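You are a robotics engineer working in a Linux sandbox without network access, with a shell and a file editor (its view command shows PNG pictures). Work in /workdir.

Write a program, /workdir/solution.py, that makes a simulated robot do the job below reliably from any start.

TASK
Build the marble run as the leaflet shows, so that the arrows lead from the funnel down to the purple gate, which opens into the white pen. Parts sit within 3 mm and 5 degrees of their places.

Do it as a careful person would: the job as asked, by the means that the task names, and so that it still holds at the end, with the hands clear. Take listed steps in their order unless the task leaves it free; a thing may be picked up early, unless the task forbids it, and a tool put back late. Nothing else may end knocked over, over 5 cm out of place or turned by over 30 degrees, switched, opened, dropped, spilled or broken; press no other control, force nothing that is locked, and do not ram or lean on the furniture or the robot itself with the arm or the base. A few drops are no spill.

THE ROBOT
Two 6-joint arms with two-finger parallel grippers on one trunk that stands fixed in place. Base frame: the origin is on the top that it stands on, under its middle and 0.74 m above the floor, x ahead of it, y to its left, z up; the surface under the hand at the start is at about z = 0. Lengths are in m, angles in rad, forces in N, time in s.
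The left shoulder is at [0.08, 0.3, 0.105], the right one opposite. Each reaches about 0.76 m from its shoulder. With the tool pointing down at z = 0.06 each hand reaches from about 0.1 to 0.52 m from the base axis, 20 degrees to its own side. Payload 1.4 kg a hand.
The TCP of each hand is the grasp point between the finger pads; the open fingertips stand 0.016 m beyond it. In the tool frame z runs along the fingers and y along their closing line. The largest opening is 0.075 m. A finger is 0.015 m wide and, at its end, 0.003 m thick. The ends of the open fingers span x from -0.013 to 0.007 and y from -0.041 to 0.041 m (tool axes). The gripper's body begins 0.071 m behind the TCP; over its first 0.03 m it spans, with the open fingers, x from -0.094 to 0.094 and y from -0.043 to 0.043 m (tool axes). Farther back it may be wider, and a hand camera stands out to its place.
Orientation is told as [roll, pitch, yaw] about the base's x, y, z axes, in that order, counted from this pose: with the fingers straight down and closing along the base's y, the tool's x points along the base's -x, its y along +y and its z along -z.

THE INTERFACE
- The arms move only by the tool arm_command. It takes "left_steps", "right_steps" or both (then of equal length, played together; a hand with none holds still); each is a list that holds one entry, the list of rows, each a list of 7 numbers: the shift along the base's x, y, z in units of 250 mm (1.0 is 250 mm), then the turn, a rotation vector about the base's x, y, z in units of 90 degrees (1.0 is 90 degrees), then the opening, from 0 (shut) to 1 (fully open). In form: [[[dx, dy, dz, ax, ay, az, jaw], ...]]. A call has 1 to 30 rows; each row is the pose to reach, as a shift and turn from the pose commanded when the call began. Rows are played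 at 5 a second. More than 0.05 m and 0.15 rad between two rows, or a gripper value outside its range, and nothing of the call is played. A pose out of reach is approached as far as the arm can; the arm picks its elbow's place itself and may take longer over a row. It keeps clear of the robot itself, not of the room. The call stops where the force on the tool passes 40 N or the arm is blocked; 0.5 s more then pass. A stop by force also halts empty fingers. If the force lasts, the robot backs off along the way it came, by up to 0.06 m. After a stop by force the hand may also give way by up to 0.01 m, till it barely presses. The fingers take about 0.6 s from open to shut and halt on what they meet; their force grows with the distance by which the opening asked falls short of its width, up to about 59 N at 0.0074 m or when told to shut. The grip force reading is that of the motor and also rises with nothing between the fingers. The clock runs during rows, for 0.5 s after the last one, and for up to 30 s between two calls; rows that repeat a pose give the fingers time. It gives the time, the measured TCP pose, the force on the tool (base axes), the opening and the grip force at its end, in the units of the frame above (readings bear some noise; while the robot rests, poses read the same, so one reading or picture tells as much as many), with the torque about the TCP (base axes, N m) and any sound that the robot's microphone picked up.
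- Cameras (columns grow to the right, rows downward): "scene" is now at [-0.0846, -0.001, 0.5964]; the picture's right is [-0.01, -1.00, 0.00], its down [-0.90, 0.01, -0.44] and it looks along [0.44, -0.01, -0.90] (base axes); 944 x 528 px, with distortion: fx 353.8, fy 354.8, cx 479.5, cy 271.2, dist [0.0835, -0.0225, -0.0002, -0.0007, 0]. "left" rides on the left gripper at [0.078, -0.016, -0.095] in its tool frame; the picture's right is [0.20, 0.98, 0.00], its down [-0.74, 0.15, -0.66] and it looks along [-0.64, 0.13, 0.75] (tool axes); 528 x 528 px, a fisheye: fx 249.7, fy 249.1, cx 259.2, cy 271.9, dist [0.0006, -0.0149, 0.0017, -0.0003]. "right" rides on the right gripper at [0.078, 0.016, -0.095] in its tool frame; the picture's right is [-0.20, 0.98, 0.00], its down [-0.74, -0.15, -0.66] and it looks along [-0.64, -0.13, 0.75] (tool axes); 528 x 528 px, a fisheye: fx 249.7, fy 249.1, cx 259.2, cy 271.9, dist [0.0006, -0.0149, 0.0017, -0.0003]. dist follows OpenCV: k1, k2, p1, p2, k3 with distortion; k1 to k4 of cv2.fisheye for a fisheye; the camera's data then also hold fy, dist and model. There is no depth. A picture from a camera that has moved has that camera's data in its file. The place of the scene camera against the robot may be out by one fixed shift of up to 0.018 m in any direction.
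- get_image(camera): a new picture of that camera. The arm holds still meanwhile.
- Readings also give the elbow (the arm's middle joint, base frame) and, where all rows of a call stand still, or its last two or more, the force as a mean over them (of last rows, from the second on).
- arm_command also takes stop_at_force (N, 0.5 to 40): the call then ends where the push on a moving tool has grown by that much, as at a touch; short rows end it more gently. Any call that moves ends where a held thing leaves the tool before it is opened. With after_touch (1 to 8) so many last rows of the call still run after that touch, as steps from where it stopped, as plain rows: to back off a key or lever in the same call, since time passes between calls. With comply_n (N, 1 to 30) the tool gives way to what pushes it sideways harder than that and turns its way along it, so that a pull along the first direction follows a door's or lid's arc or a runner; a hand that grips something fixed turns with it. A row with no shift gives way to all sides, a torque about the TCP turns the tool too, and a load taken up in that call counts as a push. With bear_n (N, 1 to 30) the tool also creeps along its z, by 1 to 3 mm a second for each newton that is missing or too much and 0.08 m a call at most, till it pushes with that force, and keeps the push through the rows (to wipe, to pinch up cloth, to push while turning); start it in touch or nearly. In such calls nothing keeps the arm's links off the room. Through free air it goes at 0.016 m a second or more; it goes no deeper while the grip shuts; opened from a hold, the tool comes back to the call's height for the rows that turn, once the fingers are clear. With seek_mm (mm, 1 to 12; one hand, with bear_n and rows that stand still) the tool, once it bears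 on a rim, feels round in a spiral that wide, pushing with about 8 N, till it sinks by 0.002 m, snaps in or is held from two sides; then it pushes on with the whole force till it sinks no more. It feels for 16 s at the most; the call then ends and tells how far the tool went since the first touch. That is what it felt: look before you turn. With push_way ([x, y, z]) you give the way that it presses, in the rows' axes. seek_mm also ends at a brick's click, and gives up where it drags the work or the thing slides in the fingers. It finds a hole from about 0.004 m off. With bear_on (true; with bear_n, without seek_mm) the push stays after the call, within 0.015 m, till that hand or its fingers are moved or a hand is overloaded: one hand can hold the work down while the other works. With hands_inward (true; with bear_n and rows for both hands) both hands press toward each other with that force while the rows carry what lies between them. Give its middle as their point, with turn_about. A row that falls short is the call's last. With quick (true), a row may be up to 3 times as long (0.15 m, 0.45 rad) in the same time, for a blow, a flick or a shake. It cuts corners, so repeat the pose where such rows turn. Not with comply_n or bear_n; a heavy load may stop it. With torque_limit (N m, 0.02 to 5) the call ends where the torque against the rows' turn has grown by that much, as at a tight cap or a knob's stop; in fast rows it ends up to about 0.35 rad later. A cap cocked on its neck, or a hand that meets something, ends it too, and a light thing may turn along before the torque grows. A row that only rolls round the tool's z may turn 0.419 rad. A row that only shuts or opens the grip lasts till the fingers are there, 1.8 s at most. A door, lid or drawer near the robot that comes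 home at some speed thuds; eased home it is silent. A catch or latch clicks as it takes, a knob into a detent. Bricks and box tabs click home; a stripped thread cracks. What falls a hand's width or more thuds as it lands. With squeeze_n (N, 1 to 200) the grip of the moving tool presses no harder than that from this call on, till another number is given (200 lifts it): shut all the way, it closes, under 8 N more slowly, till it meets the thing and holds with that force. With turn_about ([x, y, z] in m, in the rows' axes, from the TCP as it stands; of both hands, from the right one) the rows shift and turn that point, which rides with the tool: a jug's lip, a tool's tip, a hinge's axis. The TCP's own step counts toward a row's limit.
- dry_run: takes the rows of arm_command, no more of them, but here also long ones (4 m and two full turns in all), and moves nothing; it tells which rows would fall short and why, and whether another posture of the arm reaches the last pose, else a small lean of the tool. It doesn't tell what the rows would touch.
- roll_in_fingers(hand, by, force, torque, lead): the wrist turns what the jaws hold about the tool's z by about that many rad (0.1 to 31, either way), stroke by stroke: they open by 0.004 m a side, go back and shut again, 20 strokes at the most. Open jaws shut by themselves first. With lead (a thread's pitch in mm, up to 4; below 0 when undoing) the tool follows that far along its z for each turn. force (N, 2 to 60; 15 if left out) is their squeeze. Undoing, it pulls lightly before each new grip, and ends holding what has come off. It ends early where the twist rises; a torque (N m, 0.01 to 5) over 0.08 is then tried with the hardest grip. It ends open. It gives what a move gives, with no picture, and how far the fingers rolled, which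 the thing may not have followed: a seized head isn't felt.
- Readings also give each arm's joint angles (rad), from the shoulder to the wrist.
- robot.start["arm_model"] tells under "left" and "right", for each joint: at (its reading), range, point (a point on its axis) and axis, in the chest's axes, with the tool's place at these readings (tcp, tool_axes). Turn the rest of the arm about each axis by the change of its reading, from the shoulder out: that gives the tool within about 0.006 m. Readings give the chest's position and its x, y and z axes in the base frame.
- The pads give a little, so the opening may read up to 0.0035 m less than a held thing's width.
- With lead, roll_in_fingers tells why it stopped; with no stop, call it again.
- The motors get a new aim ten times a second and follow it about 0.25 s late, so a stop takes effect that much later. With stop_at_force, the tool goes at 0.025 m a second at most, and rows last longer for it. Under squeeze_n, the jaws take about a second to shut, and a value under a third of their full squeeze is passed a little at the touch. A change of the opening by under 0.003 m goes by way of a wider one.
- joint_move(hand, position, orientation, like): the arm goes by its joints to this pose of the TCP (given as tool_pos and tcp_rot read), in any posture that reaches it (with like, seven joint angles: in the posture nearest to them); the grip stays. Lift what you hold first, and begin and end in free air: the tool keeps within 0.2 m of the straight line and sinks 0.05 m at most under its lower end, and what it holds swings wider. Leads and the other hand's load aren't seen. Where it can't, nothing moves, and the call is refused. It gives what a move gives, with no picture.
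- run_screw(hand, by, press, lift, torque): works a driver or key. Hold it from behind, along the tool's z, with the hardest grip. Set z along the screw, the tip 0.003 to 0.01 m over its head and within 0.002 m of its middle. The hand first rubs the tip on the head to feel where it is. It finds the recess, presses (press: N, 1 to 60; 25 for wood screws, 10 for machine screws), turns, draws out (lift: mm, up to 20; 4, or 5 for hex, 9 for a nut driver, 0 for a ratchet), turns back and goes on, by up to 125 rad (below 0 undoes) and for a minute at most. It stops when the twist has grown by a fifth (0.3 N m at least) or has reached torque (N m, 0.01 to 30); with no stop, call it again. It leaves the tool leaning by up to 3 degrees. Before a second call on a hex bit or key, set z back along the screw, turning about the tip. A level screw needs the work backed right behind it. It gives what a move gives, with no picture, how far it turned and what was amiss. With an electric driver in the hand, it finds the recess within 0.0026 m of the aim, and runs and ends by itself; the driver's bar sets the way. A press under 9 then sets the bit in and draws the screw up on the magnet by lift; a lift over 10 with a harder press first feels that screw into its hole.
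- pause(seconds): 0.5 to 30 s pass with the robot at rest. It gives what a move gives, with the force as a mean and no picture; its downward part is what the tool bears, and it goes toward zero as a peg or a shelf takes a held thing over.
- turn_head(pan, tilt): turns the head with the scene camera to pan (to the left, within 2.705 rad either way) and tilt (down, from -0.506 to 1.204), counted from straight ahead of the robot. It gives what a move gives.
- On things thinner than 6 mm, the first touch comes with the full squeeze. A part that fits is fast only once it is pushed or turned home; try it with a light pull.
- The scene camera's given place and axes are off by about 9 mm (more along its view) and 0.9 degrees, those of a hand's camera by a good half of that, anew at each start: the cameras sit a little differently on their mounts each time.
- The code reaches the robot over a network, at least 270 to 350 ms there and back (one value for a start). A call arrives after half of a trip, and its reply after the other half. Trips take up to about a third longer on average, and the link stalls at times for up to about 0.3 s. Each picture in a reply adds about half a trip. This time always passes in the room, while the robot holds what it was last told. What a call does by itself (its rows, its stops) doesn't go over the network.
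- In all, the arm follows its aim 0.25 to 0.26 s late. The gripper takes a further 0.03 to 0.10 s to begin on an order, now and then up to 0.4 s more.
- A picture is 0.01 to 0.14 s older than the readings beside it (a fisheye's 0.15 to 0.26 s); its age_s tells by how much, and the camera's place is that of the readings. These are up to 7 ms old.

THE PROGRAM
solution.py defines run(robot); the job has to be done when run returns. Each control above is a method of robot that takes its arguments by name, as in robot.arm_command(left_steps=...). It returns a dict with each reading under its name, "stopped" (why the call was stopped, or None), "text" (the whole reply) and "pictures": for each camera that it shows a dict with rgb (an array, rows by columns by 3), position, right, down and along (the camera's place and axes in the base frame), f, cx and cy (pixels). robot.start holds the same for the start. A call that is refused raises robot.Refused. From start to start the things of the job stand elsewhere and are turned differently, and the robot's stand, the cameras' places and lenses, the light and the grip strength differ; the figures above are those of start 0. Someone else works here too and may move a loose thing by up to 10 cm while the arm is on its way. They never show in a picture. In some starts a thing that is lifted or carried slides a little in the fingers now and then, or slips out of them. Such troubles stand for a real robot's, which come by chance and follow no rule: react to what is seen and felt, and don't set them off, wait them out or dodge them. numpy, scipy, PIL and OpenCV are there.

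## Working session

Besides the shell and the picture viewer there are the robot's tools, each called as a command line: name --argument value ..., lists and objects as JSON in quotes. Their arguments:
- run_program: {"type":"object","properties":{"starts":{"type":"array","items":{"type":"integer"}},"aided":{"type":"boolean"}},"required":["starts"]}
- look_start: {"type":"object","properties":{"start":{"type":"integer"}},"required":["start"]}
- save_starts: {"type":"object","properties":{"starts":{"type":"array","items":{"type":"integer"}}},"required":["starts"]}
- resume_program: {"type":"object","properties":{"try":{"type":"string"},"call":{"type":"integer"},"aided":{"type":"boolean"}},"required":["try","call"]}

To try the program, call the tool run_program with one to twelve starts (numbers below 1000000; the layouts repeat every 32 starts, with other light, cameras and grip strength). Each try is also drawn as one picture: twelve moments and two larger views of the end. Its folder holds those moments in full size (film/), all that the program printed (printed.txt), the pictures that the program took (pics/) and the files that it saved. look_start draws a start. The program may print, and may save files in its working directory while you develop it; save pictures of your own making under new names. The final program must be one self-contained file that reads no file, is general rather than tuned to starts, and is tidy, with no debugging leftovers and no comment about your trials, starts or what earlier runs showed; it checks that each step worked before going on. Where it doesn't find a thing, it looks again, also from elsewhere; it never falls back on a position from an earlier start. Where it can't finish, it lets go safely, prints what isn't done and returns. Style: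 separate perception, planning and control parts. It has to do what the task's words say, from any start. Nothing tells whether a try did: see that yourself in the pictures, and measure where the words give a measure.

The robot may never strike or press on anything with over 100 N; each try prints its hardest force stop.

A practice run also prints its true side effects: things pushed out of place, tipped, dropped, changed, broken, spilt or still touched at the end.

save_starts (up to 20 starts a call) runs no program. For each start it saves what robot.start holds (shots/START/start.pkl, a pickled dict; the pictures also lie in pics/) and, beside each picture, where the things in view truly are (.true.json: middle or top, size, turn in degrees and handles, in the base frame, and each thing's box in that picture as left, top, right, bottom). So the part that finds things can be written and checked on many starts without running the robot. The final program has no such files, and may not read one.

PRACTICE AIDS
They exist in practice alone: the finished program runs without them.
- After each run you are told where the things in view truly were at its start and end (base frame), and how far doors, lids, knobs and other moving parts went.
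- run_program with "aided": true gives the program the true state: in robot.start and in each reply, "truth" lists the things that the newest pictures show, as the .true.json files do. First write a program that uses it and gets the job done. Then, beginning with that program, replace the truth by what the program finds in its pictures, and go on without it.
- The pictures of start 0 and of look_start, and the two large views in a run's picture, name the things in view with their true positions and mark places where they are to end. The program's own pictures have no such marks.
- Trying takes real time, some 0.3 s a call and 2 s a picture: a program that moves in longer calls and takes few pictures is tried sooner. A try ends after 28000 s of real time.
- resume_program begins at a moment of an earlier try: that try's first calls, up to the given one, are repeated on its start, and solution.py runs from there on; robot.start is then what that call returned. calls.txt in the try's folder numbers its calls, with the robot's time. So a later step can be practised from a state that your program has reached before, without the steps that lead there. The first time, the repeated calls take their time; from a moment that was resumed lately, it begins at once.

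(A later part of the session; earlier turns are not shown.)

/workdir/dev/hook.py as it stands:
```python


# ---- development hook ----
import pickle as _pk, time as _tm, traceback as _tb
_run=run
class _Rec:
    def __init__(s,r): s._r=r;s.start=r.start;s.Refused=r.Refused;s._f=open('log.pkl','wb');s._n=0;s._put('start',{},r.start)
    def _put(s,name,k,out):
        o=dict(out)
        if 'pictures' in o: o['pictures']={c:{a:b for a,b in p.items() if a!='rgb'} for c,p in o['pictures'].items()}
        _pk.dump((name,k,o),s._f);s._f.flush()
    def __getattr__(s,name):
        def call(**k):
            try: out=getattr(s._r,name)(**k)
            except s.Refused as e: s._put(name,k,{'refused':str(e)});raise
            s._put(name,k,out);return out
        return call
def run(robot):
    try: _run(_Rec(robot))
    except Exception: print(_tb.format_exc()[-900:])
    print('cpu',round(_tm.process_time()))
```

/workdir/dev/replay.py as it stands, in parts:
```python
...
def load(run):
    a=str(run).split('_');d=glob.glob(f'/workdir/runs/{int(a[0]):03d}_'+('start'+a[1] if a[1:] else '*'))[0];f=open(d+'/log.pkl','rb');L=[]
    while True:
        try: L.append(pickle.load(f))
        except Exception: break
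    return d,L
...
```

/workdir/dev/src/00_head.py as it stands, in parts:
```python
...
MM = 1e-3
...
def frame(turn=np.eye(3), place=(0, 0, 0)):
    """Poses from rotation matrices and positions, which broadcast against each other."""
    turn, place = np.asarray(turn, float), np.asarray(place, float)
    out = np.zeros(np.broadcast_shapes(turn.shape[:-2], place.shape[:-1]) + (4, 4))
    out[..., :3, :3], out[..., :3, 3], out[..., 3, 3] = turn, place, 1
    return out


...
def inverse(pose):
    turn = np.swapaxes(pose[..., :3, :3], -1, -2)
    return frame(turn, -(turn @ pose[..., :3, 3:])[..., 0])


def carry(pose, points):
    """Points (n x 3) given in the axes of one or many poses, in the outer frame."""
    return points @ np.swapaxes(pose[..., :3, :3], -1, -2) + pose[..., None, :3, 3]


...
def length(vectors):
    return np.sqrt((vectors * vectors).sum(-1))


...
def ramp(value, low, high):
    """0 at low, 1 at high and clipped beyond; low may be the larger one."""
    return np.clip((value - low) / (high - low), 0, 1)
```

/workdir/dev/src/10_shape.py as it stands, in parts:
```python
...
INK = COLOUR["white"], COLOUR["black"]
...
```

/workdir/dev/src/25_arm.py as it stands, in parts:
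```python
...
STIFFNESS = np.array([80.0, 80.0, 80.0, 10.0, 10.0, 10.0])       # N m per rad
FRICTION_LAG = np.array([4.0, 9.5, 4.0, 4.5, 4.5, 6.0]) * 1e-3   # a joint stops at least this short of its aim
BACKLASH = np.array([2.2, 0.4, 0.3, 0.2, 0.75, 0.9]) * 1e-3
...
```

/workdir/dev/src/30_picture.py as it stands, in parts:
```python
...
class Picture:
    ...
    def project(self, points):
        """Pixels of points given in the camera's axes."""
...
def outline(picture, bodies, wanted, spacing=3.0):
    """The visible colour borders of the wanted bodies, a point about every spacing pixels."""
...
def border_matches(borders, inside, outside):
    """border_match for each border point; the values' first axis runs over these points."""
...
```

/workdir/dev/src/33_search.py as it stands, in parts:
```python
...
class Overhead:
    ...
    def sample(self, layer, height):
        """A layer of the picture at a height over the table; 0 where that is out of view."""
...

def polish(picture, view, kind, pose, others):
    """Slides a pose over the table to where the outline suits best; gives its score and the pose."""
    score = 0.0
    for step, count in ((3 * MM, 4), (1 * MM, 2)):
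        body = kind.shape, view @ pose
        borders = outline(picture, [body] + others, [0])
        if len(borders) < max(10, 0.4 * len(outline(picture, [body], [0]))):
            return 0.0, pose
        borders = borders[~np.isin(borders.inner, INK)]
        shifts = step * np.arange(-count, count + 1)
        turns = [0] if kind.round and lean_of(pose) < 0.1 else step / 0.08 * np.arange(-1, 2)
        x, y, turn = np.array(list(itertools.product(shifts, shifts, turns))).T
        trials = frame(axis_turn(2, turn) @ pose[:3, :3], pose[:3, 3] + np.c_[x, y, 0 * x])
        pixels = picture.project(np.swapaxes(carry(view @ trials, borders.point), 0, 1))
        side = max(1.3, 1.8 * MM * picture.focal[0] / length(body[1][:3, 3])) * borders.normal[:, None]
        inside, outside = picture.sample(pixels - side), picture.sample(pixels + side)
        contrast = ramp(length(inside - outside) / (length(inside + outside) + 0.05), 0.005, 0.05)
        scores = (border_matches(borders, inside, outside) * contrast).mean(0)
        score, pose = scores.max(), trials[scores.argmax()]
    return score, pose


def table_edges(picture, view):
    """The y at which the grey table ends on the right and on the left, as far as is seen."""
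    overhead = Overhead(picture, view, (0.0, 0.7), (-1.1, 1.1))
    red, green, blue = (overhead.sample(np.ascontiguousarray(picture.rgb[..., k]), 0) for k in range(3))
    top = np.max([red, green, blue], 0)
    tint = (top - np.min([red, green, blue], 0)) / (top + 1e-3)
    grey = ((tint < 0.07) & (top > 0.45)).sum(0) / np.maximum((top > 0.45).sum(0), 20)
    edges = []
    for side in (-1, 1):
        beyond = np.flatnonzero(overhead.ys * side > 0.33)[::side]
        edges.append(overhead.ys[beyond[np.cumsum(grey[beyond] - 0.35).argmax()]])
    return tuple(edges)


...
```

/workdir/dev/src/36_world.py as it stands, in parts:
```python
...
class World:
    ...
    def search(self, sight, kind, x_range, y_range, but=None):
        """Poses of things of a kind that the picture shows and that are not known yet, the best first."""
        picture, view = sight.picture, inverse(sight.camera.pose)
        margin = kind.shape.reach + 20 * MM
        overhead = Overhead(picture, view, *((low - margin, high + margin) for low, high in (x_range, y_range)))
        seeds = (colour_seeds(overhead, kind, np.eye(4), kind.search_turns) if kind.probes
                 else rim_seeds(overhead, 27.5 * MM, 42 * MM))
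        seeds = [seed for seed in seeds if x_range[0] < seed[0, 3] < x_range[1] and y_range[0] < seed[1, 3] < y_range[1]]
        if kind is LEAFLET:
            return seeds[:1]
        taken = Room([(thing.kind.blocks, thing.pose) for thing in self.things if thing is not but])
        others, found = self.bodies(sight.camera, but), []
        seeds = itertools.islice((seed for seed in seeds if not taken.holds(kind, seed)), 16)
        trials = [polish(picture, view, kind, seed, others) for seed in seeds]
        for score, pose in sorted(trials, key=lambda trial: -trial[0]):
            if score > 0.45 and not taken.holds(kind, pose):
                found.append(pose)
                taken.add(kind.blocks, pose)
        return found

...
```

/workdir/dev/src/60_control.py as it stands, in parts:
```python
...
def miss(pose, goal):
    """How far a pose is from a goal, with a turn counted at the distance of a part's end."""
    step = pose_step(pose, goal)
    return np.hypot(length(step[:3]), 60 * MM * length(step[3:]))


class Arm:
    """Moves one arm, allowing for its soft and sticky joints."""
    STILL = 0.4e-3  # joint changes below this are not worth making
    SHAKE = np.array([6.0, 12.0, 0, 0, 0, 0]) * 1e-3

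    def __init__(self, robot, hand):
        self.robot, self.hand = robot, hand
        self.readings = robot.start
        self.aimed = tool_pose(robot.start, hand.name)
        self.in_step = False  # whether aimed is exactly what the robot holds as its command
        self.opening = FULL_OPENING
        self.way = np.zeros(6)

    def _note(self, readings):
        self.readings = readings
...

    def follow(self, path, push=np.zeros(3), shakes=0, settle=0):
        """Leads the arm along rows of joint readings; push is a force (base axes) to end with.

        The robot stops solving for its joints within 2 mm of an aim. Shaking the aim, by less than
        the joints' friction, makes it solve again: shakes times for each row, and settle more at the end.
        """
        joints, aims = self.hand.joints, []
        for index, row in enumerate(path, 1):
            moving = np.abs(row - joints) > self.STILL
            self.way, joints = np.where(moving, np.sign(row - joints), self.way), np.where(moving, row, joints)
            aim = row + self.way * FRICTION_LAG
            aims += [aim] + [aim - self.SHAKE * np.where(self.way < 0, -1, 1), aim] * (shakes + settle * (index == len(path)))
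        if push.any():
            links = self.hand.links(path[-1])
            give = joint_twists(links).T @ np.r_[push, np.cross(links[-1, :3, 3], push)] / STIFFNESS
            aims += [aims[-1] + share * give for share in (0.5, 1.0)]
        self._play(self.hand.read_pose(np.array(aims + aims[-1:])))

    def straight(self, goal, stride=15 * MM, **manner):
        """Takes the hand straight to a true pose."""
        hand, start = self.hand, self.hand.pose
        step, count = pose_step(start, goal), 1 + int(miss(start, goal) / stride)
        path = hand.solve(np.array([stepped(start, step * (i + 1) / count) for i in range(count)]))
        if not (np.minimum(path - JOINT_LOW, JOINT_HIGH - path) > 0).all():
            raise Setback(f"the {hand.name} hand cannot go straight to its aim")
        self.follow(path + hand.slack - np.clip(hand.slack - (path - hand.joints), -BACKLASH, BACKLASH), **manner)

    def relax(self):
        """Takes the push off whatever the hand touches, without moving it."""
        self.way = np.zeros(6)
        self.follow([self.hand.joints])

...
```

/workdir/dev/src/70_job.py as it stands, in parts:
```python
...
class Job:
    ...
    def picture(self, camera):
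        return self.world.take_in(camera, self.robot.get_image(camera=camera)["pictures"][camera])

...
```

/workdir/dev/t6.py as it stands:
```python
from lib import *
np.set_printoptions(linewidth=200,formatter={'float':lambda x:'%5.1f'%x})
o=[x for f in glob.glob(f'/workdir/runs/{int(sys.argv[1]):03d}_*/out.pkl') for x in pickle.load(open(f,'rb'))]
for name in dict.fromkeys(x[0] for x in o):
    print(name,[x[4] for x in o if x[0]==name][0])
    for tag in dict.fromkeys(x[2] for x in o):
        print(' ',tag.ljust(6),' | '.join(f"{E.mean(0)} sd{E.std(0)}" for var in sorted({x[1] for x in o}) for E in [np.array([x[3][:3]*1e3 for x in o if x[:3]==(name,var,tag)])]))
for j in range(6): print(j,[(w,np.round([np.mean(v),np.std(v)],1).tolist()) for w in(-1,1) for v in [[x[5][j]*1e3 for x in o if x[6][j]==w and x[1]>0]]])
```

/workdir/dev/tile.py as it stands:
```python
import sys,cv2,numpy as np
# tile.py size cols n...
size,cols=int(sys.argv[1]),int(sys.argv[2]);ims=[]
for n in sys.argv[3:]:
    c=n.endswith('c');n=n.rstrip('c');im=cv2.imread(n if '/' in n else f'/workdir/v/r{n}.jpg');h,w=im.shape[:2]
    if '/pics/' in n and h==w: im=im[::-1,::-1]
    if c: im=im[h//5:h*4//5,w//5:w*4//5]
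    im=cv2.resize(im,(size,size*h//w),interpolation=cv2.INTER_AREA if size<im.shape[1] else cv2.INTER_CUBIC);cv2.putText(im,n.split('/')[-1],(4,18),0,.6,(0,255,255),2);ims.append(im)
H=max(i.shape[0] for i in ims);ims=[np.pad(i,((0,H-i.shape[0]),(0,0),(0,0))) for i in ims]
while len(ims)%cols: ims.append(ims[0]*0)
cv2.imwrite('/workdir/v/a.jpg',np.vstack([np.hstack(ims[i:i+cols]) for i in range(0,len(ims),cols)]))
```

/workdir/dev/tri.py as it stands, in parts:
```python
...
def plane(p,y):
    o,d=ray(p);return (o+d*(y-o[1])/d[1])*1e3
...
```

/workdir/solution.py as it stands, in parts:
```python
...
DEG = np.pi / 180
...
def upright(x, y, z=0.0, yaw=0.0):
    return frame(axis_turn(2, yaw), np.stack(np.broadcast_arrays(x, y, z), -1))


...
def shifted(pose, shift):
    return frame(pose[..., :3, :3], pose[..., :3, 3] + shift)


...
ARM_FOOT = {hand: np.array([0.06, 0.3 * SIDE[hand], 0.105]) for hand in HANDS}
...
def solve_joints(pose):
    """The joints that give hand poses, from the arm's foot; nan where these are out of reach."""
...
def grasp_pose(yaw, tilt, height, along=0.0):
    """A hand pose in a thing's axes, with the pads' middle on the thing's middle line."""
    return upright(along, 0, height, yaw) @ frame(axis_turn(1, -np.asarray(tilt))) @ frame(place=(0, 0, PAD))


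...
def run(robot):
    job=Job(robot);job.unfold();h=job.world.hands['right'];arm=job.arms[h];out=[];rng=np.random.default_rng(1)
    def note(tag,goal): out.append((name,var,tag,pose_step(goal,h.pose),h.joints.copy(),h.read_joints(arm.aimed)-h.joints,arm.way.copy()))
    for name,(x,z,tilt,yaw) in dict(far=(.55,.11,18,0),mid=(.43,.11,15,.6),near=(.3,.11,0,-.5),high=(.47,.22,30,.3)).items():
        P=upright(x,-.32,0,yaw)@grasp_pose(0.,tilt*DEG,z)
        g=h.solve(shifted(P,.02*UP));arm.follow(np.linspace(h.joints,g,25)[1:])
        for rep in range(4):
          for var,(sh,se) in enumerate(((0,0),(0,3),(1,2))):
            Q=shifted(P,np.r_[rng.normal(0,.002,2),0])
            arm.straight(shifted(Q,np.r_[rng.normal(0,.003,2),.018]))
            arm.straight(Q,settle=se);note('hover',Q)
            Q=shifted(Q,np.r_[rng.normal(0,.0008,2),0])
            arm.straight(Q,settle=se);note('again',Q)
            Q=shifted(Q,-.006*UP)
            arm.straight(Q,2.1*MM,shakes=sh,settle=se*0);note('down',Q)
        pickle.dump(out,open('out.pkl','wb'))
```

run_program --starts '[0,37]' --aided true

```text
start 0: the program crashed; ended at 83 s after 43 calls; force stops 0; side effects: none; picture: runs/014_start0/film.png
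truly, at the start (base frame, m): marble run board middle [0.409, 0.011, 0.016], turned -90.0 degrees; purple gate middle [0.108, -0.06, 0.025], turned 97.0 degrees; blue chute middle [0.23, -0.31, 0.025], turned -85.0 degrees; green chute middle [0.481, 0.296, 0.025], turned -90.0 degrees; yellow chute middle [0.427, -0.27, 0.025], turned -99.0 degrees; red chute middle [0.369, 0.327, 0.025], turned -83.0 degrees; tower tube middle [0.252, 0.074, 0.025], turned -151.0 degrees; tower tube middle [0.232, 0.314, 0.025], turned -108.0 degrees; tower tube middle [0.3, 0.188, 0.025], turned -142.0 degrees; tower tube middle [0.281, 0.525, 0.025], turned -119.0 degrees; tower tube middle [0.333, -0.289, 0.025], turned 19.0 degrees; tower tube middle [0.584, -0.241, 0.025], turned 7.0 degrees; marble funnel middle [0.368, -0.533, 0.021], turned 22.0 degrees; tower roof middle [0.424, 0.513, 0.021], turned 10.0 degrees; tower roof middle [0.309, -0.374, 0.021], turned -176.0 degrees; marble middle [0.629, -0.33, 0.012], turned -90.0 degrees
truly, at the end (base frame, m): marble run board middle [0.409, 0.011, 0.016], turned -90.0 degrees; purple gate middle [0.108, -0.06, 0.025], turned 97.0 degrees; blue chute middle [0.23, -0.31, 0.025], turned -85.0 degrees; green chute middle [0.481, 0.296, 0.025], turned -90.0 degrees; yellow chute middle [0.427, -0.27, 0.025], turned -99.0 degrees; red chute middle [0.369, 0.327, 0.025], turned -83.0 degrees; tower tube middle [0.252, 0.074, 0.025], turned -151.0 degrees; tower tube middle [0.232, 0.314, 0.025], turned -108.0 degrees; tower tube middle [0.3, 0.188, 0.025], turned -142.0 degrees; tower tube middle [0.281, 0.525, 0.025], turned -119.0 degrees; tower tube middle [0.333, -0.289, 0.025], turned 19.0 degrees; tower tube middle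 [0.584, -0.241, 0.025], turned 7.0 degrees; marble funnel middle [0.368, -0.533, 0.021], turned 22.0 degrees; tower roof middle [0.424, 0.513, 0.021], turned 10.0 degrees; tower roof middle [0.309, -0.374, 0.021], turned -176.0 degrees; marble middle [0.629, -0.33, 0.012], turned -90.0 degrees
Traceback (most recent call last):
  File "solution.py", line 1925, in run
    arm.straight(shifted(Q,np.r_[rng.normal(0,.003,2),.018]))
    ~~~~~~~~~~~~^^^^^^^^^^^^^^^^^^^^^^^^^^^^^^^^^^^^^^^^^^^^^
  File "solution.py", line 1605, in straight
    raise Setback(f"the {hand.name} hand cannot go straight to its aim")
<run_path>.Setback: the right hand cannot go straight to its aim

start 37: the program crashed; ended at 86 s after 43 calls; force stops 0; side effects: none; picture: runs/014_start37/film.png
truly, at the start (base frame, m): marble run board middle [0.213, -0.057, 0.016], turned -180.0 degrees; purple gate middle [0.434, -0.206, 0.025], turned 86.0 degrees; blue chute middle [0.326, -0.263, 0.025], turned 84.0 degrees; green chute middle [0.422, 0.132, 0.025], turned 89.0 degrees; yellow chute middle [0.422, -0.071, 0.025], turned -107.0 degrees; red chute middle [0.429, 0.281, 0.025], turned 167.0 degrees; tower tube middle [0.27, 0.218, 0.025], turned 17.0 degrees; tower tube middle [0.095, 0.163, 0.025], turned 107.0 degrees; tower tube middle [0.343, 0.18, 0.025], turned 69.0 degrees; tower tube middle [0.262, 0.307, 0.025], turned 128.0 degrees; tower tube middle [0.22, -0.265, 0.025], turned 52.0 degrees; tower tube middle [0.219, -0.384, 0.025], turned -11.0 degrees; marble funnel middle [0.415, -0.48, 0.021], turned -118.0 degrees; tower roof middle [0.345, 0.492, 0.021], turned 137.0 degrees; tower roof middle [0.442, -0.332, 0.021], turned 97.0 degrees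; marble middle [0.629, -0.38, 0.012], turned -90.0 degrees
truly, at the end (base frame, m): marble run board middle [0.213, -0.057, 0.016], turned -180.0 degrees; purple gate middle [0.434, -0.206, 0.025], turned 86.0 degrees; blue chute middle [0.326, -0.263, 0.025], turned 84.0 degrees; green chute middle [0.422, 0.132, 0.025], turned 89.0 degrees; yellow chute middle [0.422, -0.071, 0.025], turned -107.0 degrees; red chute middle [0.429, 0.281, 0.025], turned 167.0 degrees; tower tube middle [0.27, 0.218, 0.025], turned 17.0 degrees; tower tube middle [0.095, 0.163, 0.025], turned 107.0 degrees; tower tube middle [0.343, 0.18, 0.025], turned 69.0 degrees; tower tube middle [0.262, 0.307, 0.025], turned 128.0 degrees; tower tube middle [0.22, -0.265, 0.025], turned 52.0 degrees; marble funnel middle [0.415, -0.48, 0.021], turned -118.0 degrees; tower roof middle [0.345, 0.492, 0.021], turned 137.0 degrees; tower roof middle [0.442, -0.332, 0.021], turned 97.0 degrees; marble middle [0.629, -0.38, 0.012], turned -90.0 degrees; marble dish middle [0.635, -0.39, 0.011], turned -78.0 degrees
Traceback (most recent call last):
  File "solution.py", line 1925, in run
    arm.straight(shifted(Q,np.r_[rng.normal(0,.003,2),.018]))
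    ~~~~~~~~~~~~^^^^^^^^^^^^^^^^^^^^^^^^^^^^^^^^^^^^^^^^^^^^^
  File "solution.py", line 1605, in straight
    raise Setback(f"the {hand.name} hand cannot go straight to its aim")
<run_path>.Setback: the right hand cannot go straight to its aim
```

```bash
cd /workdir/dev; python3 t6.py 14
```

```text
0 [(-1, [nan, nan]), (1, [nan, nan])]
1 [(-1, [nan, nan]), (1, [nan, nan])]
2 [(-1, [nan, nan]), (1, [nan, nan])]
3 [(-1, [nan, nan]), (1, [nan, nan])]
4 [(-1, [nan, nan]), (1, [nan, nan])]
5 [(-1, [nan, nan]), (1, [nan, nan])]
numpy/_core/fromnumeric.py:3860: RuntimeWarning: Mean of empty slice.
  return _methods._mean(a, axis=axis, dtype=dtype,
numpy/_core/_methods.py:144: RuntimeWarning: invalid value encountered in scalar divide
  ret = ret.dtype.type(ret / rcount)
numpy/_core/_methods.py:222: RuntimeWarning: Degrees of freedom <= 0 for slice
  ret = _var(a, axis=axis, dtype=dtype, out=out, ddof=ddof,
numpy/_core/_methods.py:180: RuntimeWarning: invalid value encountered in divide
  arrmean = um.true_divide(arrmean, div, out=arrmean,
numpy/_core/_methods.py:214: RuntimeWarning: invalid value encountered in scalar divide
  ret = ret.dtype.type(ret / rcount)
```

```bash
cd /workdir/dev; sed -i 's/far=(.55,.11,18,0)/far=(.525,.10,19,0)/; s/high=(.47,.22,30,.3)/high=(.45,.22,30,.3)/' ../solution.py; python3 - <<'E'
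from lib import *
for x,z,tilt,yaw in((.525,.1,19,0),(.55,.13,18,0),(.43,.11,15,.6),(.3,.11,0,-.5),(.45,.22,30,.3)):
    print(solve_joints(shifted(upright(x,-.32,0,yaw)@grasp_pose(0.,tilt*DEG,z),-ARM_FOOT['right'])))
E
```

```text
[-0.04  0.64 -0.51 -0.46  0.01  0.04]
[-0.04  0.92 -1.14 -0.09  0.01  0.04]
[-0.06  0.31 -0.08 -0.44  0.16  0.64]
[-0.15  0.04  0.26 -0.3  -0.   -0.35]
[-0.1   0.22 -0.35 -0.36  0.19  0.35]
```

run_program --starts '[0]' --aided true

```text
start 0: the program ran to its end; ended at 391 s after 202 calls; force stops 0; side effects: none; picture: runs/015_start0/film.png
truly, at the start (base frame, m): marble run board middle [0.409, 0.011, 0.016], turned -90.0 degrees; purple gate middle [0.108, -0.06, 0.025], turned 97.0 degrees; blue chute middle [0.23, -0.31, 0.025], turned -85.0 degrees; green chute middle [0.481, 0.296, 0.025], turned -90.0 degrees; yellow chute middle [0.427, -0.27, 0.025], turned -99.0 degrees; red chute middle [0.369, 0.327, 0.025], turned -83.0 degrees; tower tube middle [0.252, 0.074, 0.025], turned -151.0 degrees; tower tube middle [0.232, 0.314, 0.025], turned -108.0 degrees; tower tube middle [0.3, 0.188, 0.025], turned -142.0 degrees; tower tube middle [0.281, 0.525, 0.025], turned -119.0 degrees; tower tube middle [0.333, -0.289, 0.025], turned 19.0 degrees; tower tube middle [0.584, -0.241, 0.025], turned 7.0 degrees; marble funnel middle [0.368, -0.533, 0.021], turned 22.0 degrees; tower roof middle [0.424, 0.513, 0.021], turned 10.0 degrees; tower roof middle [0.309, -0.374, 0.021], turned -176.0 degrees; marble middle [0.629, -0.33, 0.012], turned -90.0 degrees
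truly, at the end (base frame, m): marble run board middle [0.409, 0.011, 0.016], turned -90.0 degrees; purple gate middle [0.108, -0.06, 0.025], turned 97.0 degrees; blue chute middle [0.23, -0.31, 0.025], turned -85.0 degrees; green chute middle [0.481, 0.296, 0.025], turned -90.0 degrees; yellow chute middle [0.389, -0.306, 0.025], turned -98.0 degrees; red chute middle [0.369, 0.327, 0.025], turned -83.0 degrees; tower tube middle [0.252, 0.074, 0.025], turned -151.0 degrees; tower tube middle [0.232, 0.314, 0.025], turned -108.0 degrees; tower tube middle [0.3, 0.188, 0.025], turned -142.0 degrees; tower tube middle [0.281, 0.525, 0.025], turned -119.0 degrees; tower tube middle [0.333, -0.289, 0.025], turned 19.0 degrees; tower tube middle [0.584, -0.241, 0.025], turned 7.0 degrees; marble funnel middle [0.368, -0.533, 0.021], turned 22.0 degrees; tower roof middle [0.424, 0.513, 0.021], turned 10.0 degrees; tower roof middle [0.309, -0.374, 0.021], turned -176.0 degrees; marble middle [0.629, -0.33, 0.012], turned -90.0 degrees
```

```bash
cd /workdir/dev; python3 t6.py 15 2>&1 | head -30
```

```text
far [ -0.0   0.7  -0.5  -0.5   0.0   0.0]
  hover  [ -0.2  -0.5  -3.2] sd[  0.9   1.1   2.3] | [ -0.2  -0.5  -3.1] sd[  0.4   0.5   1.5] | [ -0.0  -0.2  -1.6] sd[  0.6   0.7   2.3]
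  again  [ -0.5  -0.7  -3.4] sd[  0.6   1.0   2.0] | [ -0.8  -0.1  -1.7] sd[  0.6   0.6   1.0] | [ -0.1  -0.0  -0.2] sd[  1.1   0.2   1.9]
  down   [ -0.4  -0.5  -0.9] sd[  0.1   0.8   2.3] | [ -0.4  -0.1  -0.5] sd[  0.3   0.3   1.0] | [ -0.2  -0.1  -2.1] sd[  0.7   0.6   2.3]
mid [ -0.1   0.3  -0.1  -0.4   0.2   0.6]
  hover  [  0.8   0.3   1.7] sd[  0.4   0.5   1.3] | [  0.1   0.2  -1.4] sd[  0.5   0.4   0.5] | [ -0.1  -0.7  -0.6] sd[  0.3   0.6   0.7]
  again  [ -0.2  -0.1   0.3] sd[  0.7   0.3   1.1] | [ -0.8   0.0  -1.1] sd[  0.6   0.6   0.5] | [ -1.2  -0.2  -0.6] sd[  0.3   0.6   0.4]
  down   [ -0.3  -0.3  -0.3] sd[  0.4   0.2   1.3] | [  0.2  -0.3   1.8] sd[  0.3   0.3   0.6] | [  0.0  -0.2  -0.0] sd[  0.3   0.7   1.2]
near [ -0.2   0.0   0.3  -0.3   0.0  -0.3]
  hover  [ -0.1  -0.7   1.3] sd[  0.3   0.8   0.4] | [  0.6  -0.2   0.5] sd[  0.6   0.1   0.5] | [  0.5  -0.5  -0.0] sd[  0.1   0.5   0.4]
  again  [ -0.0  -0.5   0.3] sd[  0.8   0.3   0.8] | [  0.2  -0.4  -0.3] sd[  0.6   0.3   0.5] | [ -0.4  -0.1   0.2] sd[  0.9   0.2   0.3]
  down   [  0.3  -0.2   1.8] sd[  0.3   0.4   0.5] | [  0.2  -0.0   1.2] sd[  0.3   0.3   0.5] | [  0.8  -0.2   1.1] sd[  0.5   0.5   1.0]
high [ -0.1   0.2  -0.4  -0.3   0.2   0.4]
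  hover  [  0.2  -0.3  -0.1] sd[  0.6   0.7   0.2] | [  0.3  -0.5  -1.3] sd[  0.4   0.7   0.4] | [  0.9  -0.3  -2.7] sd[  0.1   0.2   0.4]
  again  [  0.3  -0.3  -0.0] sd[  0.5   0.5   0.5] | [  0.9  -0.8  -0.5] sd[  0.6   0.9   0.9] | [  0.7  -0.1  -0.8] sd[  0.5   0.1   0.8]
  down   [ -0.1  -0.4  -0.6] sd[  0.3   0.4   0.4] | [  0.1  -0.8   0.3] sd[  0.3   0.2   0.4] | [  0.8  -1.0  -1.3] sd[  0.3   0.2   0.4]
0 [(-1, [-2.7, 1.6]), (1, [4.0, 1.8])]
1 [(-1, [-13.8, 3.1]), (1, [8.6, 3.0])]
2 [(-1, [-2.2, 4.0]), (1, [6.5, 5.5])]
3 [(-1, [-6.4, 4.6]), (1, [-0.1, 3.3])]
4 [(-1, [-2.6, 1.8]), (1, [3.8, 1.8])]
5 [(-1, [-3.6, 2.4]), (1, [2.3, 2.4])]
```

```bash
cd /workdir/dev; python3 - <<'E'
def sub(p,*pairs):
    s=open(p).read()
    for a,b in zip(pairs[::2],pairs[1::2]):
        if isinstance(a,tuple):
            i=s.index(a[0]);j=s.index(a[1],i) if a[1] else len(s);s=s[:i]+b+s[j:]
        else:
            assert a in s,a
            s=s.replace(a,b)
    open(p,'w').write(s)
import inspect
open('ed.py','w').write('''def sub(p,*pairs):
    p='/workdir/dev/src/'+[f for f in __import__('os').listdir('/workdir/dev/src') if f.startswith(p)][0];s=open(p).read()
    for a,b in zip(pairs[::2],pairs[1::2]):
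        if isinstance(a,tuple):
            i=s.index(a[0]);j=s.index(a[1],i) if a[1] else len(s);s=s[:i]+b+s[j:]
        else:
            assert a in s,a
            s=s.replace(a,b)
    open(p,'w').write(s)
''')
E
python3 - <<'E'
import sys;sys.path.insert(0,'/workdir/dev')
from ed import sub
sub('25','FRICTION_LAG = np.array([4.0, 9.5, 4.0, 4.5, 4.5, 6.0]) * 1e-3   # a joint stops at least this short of its aim','FRICTION_LAG = np.array([3.6, 10.5, 4.3, 3.8, 3.6, 4.0]) * 1e-3  # a joint stops this short of its aim')
sub('60','    SHAKE = np.array([6.0, 12.0, 0, 0, 0, 0]) * 1e-3\n','',
('    def follow(self','        if push.any()'),'''    def follow(self, path, push=np.zeros(3)):
        """Leads the arm along rows of joint readings; push is a force (base axes) to end with."""
        joints, aims = self.hand.joints, []
        for row in path:
            moving = np.abs(row - joints) > self.STILL
            self.way, joints = np.where(moving, np.sign(row - joints), self.way), np.where(moving, row, joints)
            aims.append(row + self.way * FRICTION_LAG)
''',
'stride=15 * MM, **manner):','stride=15 * MM, push=np.zeros(3)):','BACKLASH), **manner)','BACKLASH), push)',
'    def relax(self','''    def reach(self, goal, tolerance, tries=3):
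        """Goes straight to a true pose, and again while it is not there."""
        for _ in range(tries):
            if miss(self.hand.pose, goal) > tolerance:
                self.straight(goal)

    def relax(self''',
'self.way = np.zeros(6)\n\n    def _note','self.way = np.zeros(6)  # in which each joint moved last\n\n    def _note')
sub('33',('def polish(','def table_edges'),'''def polish(picture, view, kind, pose, others, plane=np.eye(3), turns=1):
    """Slides and turns a pose in the x-y plane of some axes to where the outline suits best.

    Gives the score there, the pose, and the score where it began.
    """
    first = None
    for step, count in ((3 * MM, 4), (1 * MM, 2)):
        body = kind.shape, view @ pose
        borders = outline(picture, [body] + others, [0])
        if len(borders) < max(10, 0.3 * len(outline(picture, [body], [0]))):
            return 0.0, pose, 0.0
        borders = borders[~np.isin(borders.inner, INK)]
        shifts = step * np.arange(-count, count + 1)
        plain = kind.round and abs(pose[:3, 2] @ plane[:, 2]) > 0.99
        x, y, turn = np.array(list(itertools.product(shifts, shifts, [0] if plain else step / 0.07 * np.arange(-turns, turns + 1)))).T
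        middle = frame(plane, carry(pose, kind.shape.middle[None])[0])
        trials = middle @ upright(x, y, 0, turn) @ inverse(middle) @ pose
        pixels = picture.project(np.swapaxes(carry(view @ trials, borders.point), 0, 1))
        side = max(1.3, 0.6 * step * picture.focal[0] / length(body[1][:3, 3])) * borders.normal[:, None]
        inside, outside = picture.sample(pixels - side), picture.sample(pixels + side)
        contrast = ramp(length(inside - outside) / (length(inside + outside) + 0.05), 0.005, 0.05)
        scores = (border_matches(borders, inside, outside) * contrast).mean(0)
        first = scores[len(scores) // 2] if first is None else first
        score, pose = scores.max(), trials[scores.argmax()]
    return score, pose, first


''')
sub('36','for score, pose in sorted(trials','for score, pose, _ in sorted(trials')
E
python3 - <<'E'
import sys;sys.path.insert(0,'/workdir/dev')
from replay import *
import subprocess
d,L=load('12_0');print([i for i,l in enumerate(L) if l[0]=='get_image'])
E
git -C /workdir/dev status 2>&1 | head -1; ls /workdir/v | head -0; python3 tile.py 520 3 30 63 133
```

```text
[8, 10, 12, 14, 16, 18, 20, 22, 26, 28, 30, 42, 44, 57, 63, 78, 81, 102, 108, 133, 137, 139, 141, 143, 145, 147, 149, 151, 155, 157, 163, 174, 178, 180, 182, 186, 188, 195, 197, 199, 204, 206, 213, 218, 220, 234]
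bash: line 186: git: command not found
```

View /workdir/v/a.jpg

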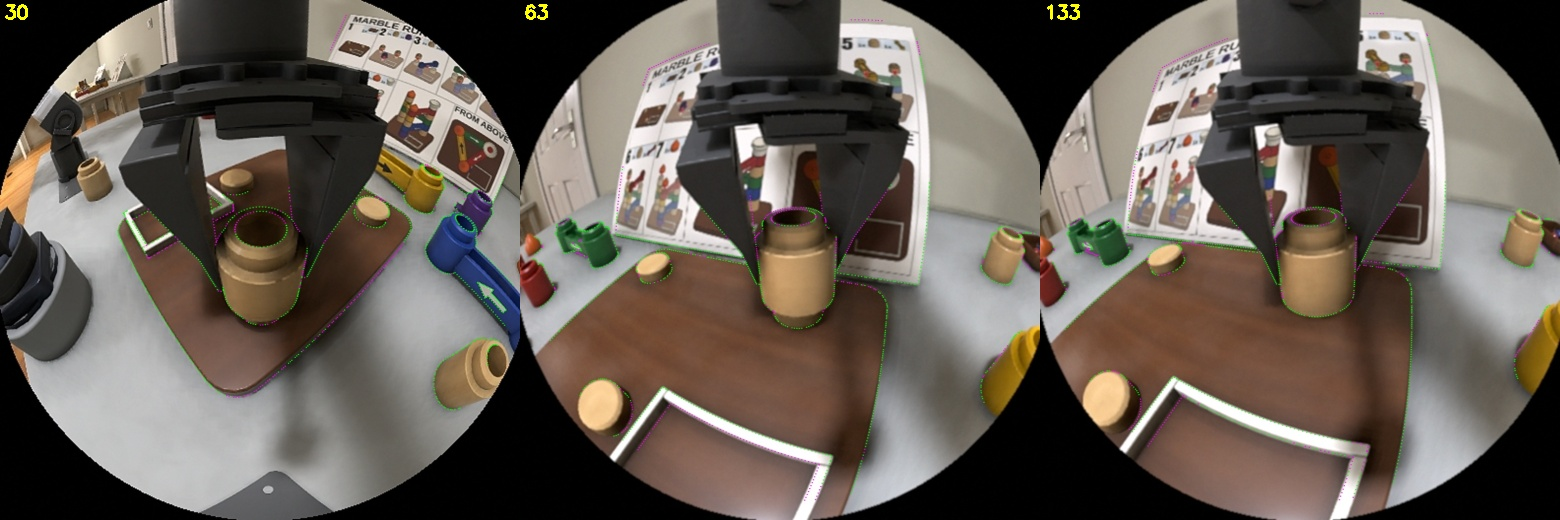

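```bash
cd /workdir/dev; wc -l src/*.py; cat build.sh; cat ed.py; cat src/00_head.py src/60_control.py
```

```text
  108 src/00_head.py
  104 src/10_shape.py
  163 src/20_kit.py
   87 src/25_arm.py
   46 src/28_room.py
  215 src/30_picture.py
  125 src/33_search.py
  358 src/36_world.py
  320 src/50_plan.py
   97 src/60_control.py
  296 src/70_job.py
 1919 total
cd /workdir/dev; cat src/*.py > ../solution.py; [ "$1" = final ] || cat hook.py >> ../solution.py; python3 -c "import ast;ast.parse(open('/workdir/solution.py').read())"; wc -l ../solution.py
def sub(p,*pairs):
    p='/workdir/dev/src/'+[f for f in __import__('os').listdir('/workdir/dev/src') if f.startswith(p)][0];s=open(p).read()
    for a,b in zip(pairs[::2],pairs[1::2]):
        if isinstance(a,tuple):
            i=s.index(a[0]);j=s.index(a[1],i) if a[1] else len(s);s=s[:i]+b+s[j:]
        else:
            assert a in s,a
            s=s.replace(a,b)
    open(p,'w').write(s)
"""Builds the marble run of the leaflet with two soft arms and three cameras.

The file has five parts: geometry and models (the kit, the arms), perception (fits those models
to pictures), planning (grasps, hand-overs, paths), control (arm motion) and the job itself.
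Lengths are in m and angles in rad; poses are 4 x 4 matrices in the base frame.
"""
import itertools
from collections import Counter
from dataclasses import dataclass, field

import cv2
import numpy as np
from scipy.sparse.csgraph import dijkstra
from scipy.spatial import ConvexHull
from scipy.spatial.transform import Rotation

MM = 1e-3
DEG = np.pi / 180
UP = np.array([0.0, 0.0, 1.0])
HANDS = ("left", "right")
SIDE = {"left": 1.0, "right": -1.0}


# ======================================================================================
# Geometry
# ======================================================================================

def axis_turn(axis, angle):
    """Rotation matrices about the x (0), y (1) or z (2) axis; angle may be an array."""
    angle = np.asarray(angle, float)
    i, j = (axis + 1) % 3, (axis + 2) % 3
    out = np.zeros(angle.shape + (3, 3))
    out[..., axis, axis] = 1
    out[..., i, i] = out[..., j, j] = np.cos(angle)
    out[..., j, i] = np.sin(angle)
    out[..., i, j] = -out[..., j, i]
    return out


def frame(turn=np.eye(3), place=(0, 0, 0)):
    """Poses from rotation matrices and positions, which broadcast against each other."""
    turn, place = np.asarray(turn, float), np.asarray(place, float)
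    out = np.zeros(np.broadcast_shapes(turn.shape[:-2], place.shape[:-1]) + (4, 4))
    out[..., :3, :3], out[..., :3, 3], out[..., 3, 3] = turn, place, 1
    return out


def upright(x, y, z=0.0, yaw=0.0):
    return frame(axis_turn(2, yaw), np.stack(np.broadcast_arrays(x, y, z), -1))


def inverse(pose):
    turn = np.swapaxes(pose[..., :3, :3], -1, -2)
    return frame(turn, -(turn @ pose[..., :3, 3:])[..., 0])


def carry(pose, points):
    """Points (n x 3) given in the axes of one or many poses, in the outer frame."""
    return points @ np.swapaxes(pose[..., :3, :3], -1, -2) + pose[..., None, :3, 3]


def shifted(pose, shift):
    return frame(pose[..., :3, :3], pose[..., :3, 3] + shift)


def twist_pose(twist):
    """The pose of a shift and a rotation vector, given as six numbers."""
    return frame(Rotation.from_rotvec(twist[3:]).as_matrix(), twist[:3])


def pose_twist(pose):
    return np.r_[pose[:3, 3], Rotation.from_matrix(pose[:3, :3]).as_rotvec()]


def pose_step(start, end):
    """Shift and rotation vector, in base axes, that lead from one pose to another."""
    return np.r_[end[:3, 3] - start[:3, 3], Rotation.from_matrix(end[:3, :3] @ start[:3, :3].T).as_rotvec()]


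def stepped(pose, step):
    return frame(Rotation.from_rotvec(step[3:]).as_matrix() @ pose[:3, :3], pose[:3, 3] + step[:3])


def yaw_of(pose):
    return np.arctan2(pose[..., 1, 0], pose[..., 0, 0])


def lean_of(pose):
    return np.arccos(np.clip(pose[..., 2, 2], -1, 1))


def wrap(angle):
    return (angle + np.pi) % (2 * np.pi) - np.pi


def length(vectors):
    return np.sqrt((vectors * vectors).sum(-1))


def unit(vectors):
    return vectors / np.maximum(length(vectors), 1e-12)[..., None]


def ramp(value, low, high):
    """0 at low, 1 at high and clipped beyond; low may be the larger one."""
    return np.clip((value - low) / (high - low), 0, 1)


# ======================================================================================
# Control
# ======================================================================================

class Setback(Exception):
    """A step did not go as planned; the job looks again and goes on from what it sees."""


def miss(pose, goal):
    """How far a pose is from a goal, with a turn counted at the distance of a part's end."""
    step = pose_step(pose, goal)
    return np.hypot(length(step[:3]), 60 * MM * length(step[3:]))


class Arm:
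    """Moves one arm, allowing for its soft and sticky joints."""
    STILL = 0.4e-3  # joint changes below this are not worth making

    def __init__(self, robot, hand):
        self.robot, self.hand = robot, hand
        self.readings = robot.start
        self.aimed = tool_pose(robot.start, hand.name)
        self.in_step = False  # whether aimed is exactly what the robot holds as its command
        self.opening = FULL_OPENING
        self.way = np.zeros(6)  # in which each joint moved last

    def _note(self, readings):
        self.readings = readings
        self.hand.moved_to(tool_pose(readings, self.hand.name))
        self.hand.width = readings[self.hand.name + "_grip_width"]

    def get_in_step(self):
        """In free air, makes the present pose the commanded one."""
        if not self.in_step:
            name = self.hand.name
            place, turn, joints = (list(self.readings[name + key]) for key in ("_tool_pos", "_tcp_rot", "_joint angles"))
            self.aimed = tool_pose(self.readings, name)
            self._note(self.robot.joint_move(hand=name, position=place, orientation=turn, like=joints))
            self.in_step = True

    def _play(self, aims):
        """Plays poses as rows, with more in between where they lie too far apart."""
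        poses = [self.aimed]
        for aim in aims:
            start, step = poses[-1], pose_step(poses[-1], aim)
            count = 1 + int(max(length(step[:3]) / 0.048, length(step[3:]) / 0.145))
            poses += [stepped(start, step * (i + 1) / count) for i in range(count)]
        for first in range(1, len(poses), 30):
            batch = poses[first:first + 30]
            rows = [[*(pose_step(self.aimed, pose) / np.repeat([0.25, np.pi / 2], 3)).tolist(), self.opening / FULL_OPENING]
                    for pose in batch]
            self._note(self.robot.arm_command(**{self.hand.name + "_steps": [rows]}))
            self.aimed = batch[-1]
            if self.readings["stopped"] or any(words in self.readings["text"] for words in ("out of reach", "would meet")):
                self.aimed, self.in_step = tool_pose(self.readings, self.hand.name), False
                self.way = np.zeros(6)
                raise Setback(f"the {self.hand.name} arm stopped short: {self.readings['stopped'] or 'out of reach'}")

    def follow(self, path, push=np.zeros(3)):
        """Leads the arm along rows of joint readings; push is a force (base axes) to end with."""
        joints, aims = self.hand.joints, []
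        for row in path:
            moving = np.abs(row - joints) > self.STILL
            self.way, joints = np.where(moving, np.sign(row - joints), self.way), np.where(moving, row, joints)
            aims.append(row + self.way * FRICTION_LAG)
        if push.any():
            links = self.hand.links(path[-1])
            give = joint_twists(links).T @ np.r_[push, np.cross(links[-1, :3, 3], push)] / STIFFNESS
            aims += [aims[-1] + share * give for share in (0.5, 1.0)]
        self._play(self.hand.read_pose(np.array(aims + aims[-1:])))

    def straight(self, goal, stride=15 * MM, push=np.zeros(3)):
        """Takes the hand straight to a true pose."""
        hand, start = self.hand, self.hand.pose
        step, count = pose_step(start, goal), 1 + int(miss(start, goal) / stride)
        path = hand.solve(np.array([stepped(start, step * (i + 1) / count) for i in range(count)]))
        if not (np.minimum(path - JOINT_LOW, JOINT_HIGH - path) > 0).all():
            raise Setback(f"the {hand.name} hand cannot go straight to its aim")
        self.follow(path + hand.slack - np.clip(hand.slack - (path - hand.joints), -BACKLASH, BACKLASH), push)

    def reach(self, goal, tolerance, tries=3):
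        """Goes straight to a true pose, and again while it is not there."""
        for _ in range(tries):
            if miss(self.hand.pose, goal) > tolerance:
                self.straight(goal)

    def relax(self):
        """Takes the push off whatever the hand touches, without moving it."""
        self.way = np.zeros(6)
        self.follow([self.hand.joints])

    def set_opening(self, opening):
        if abs(opening - self.opening) > 3 * MM:
            self.opening = opening
            self._play([self.aimed])
```

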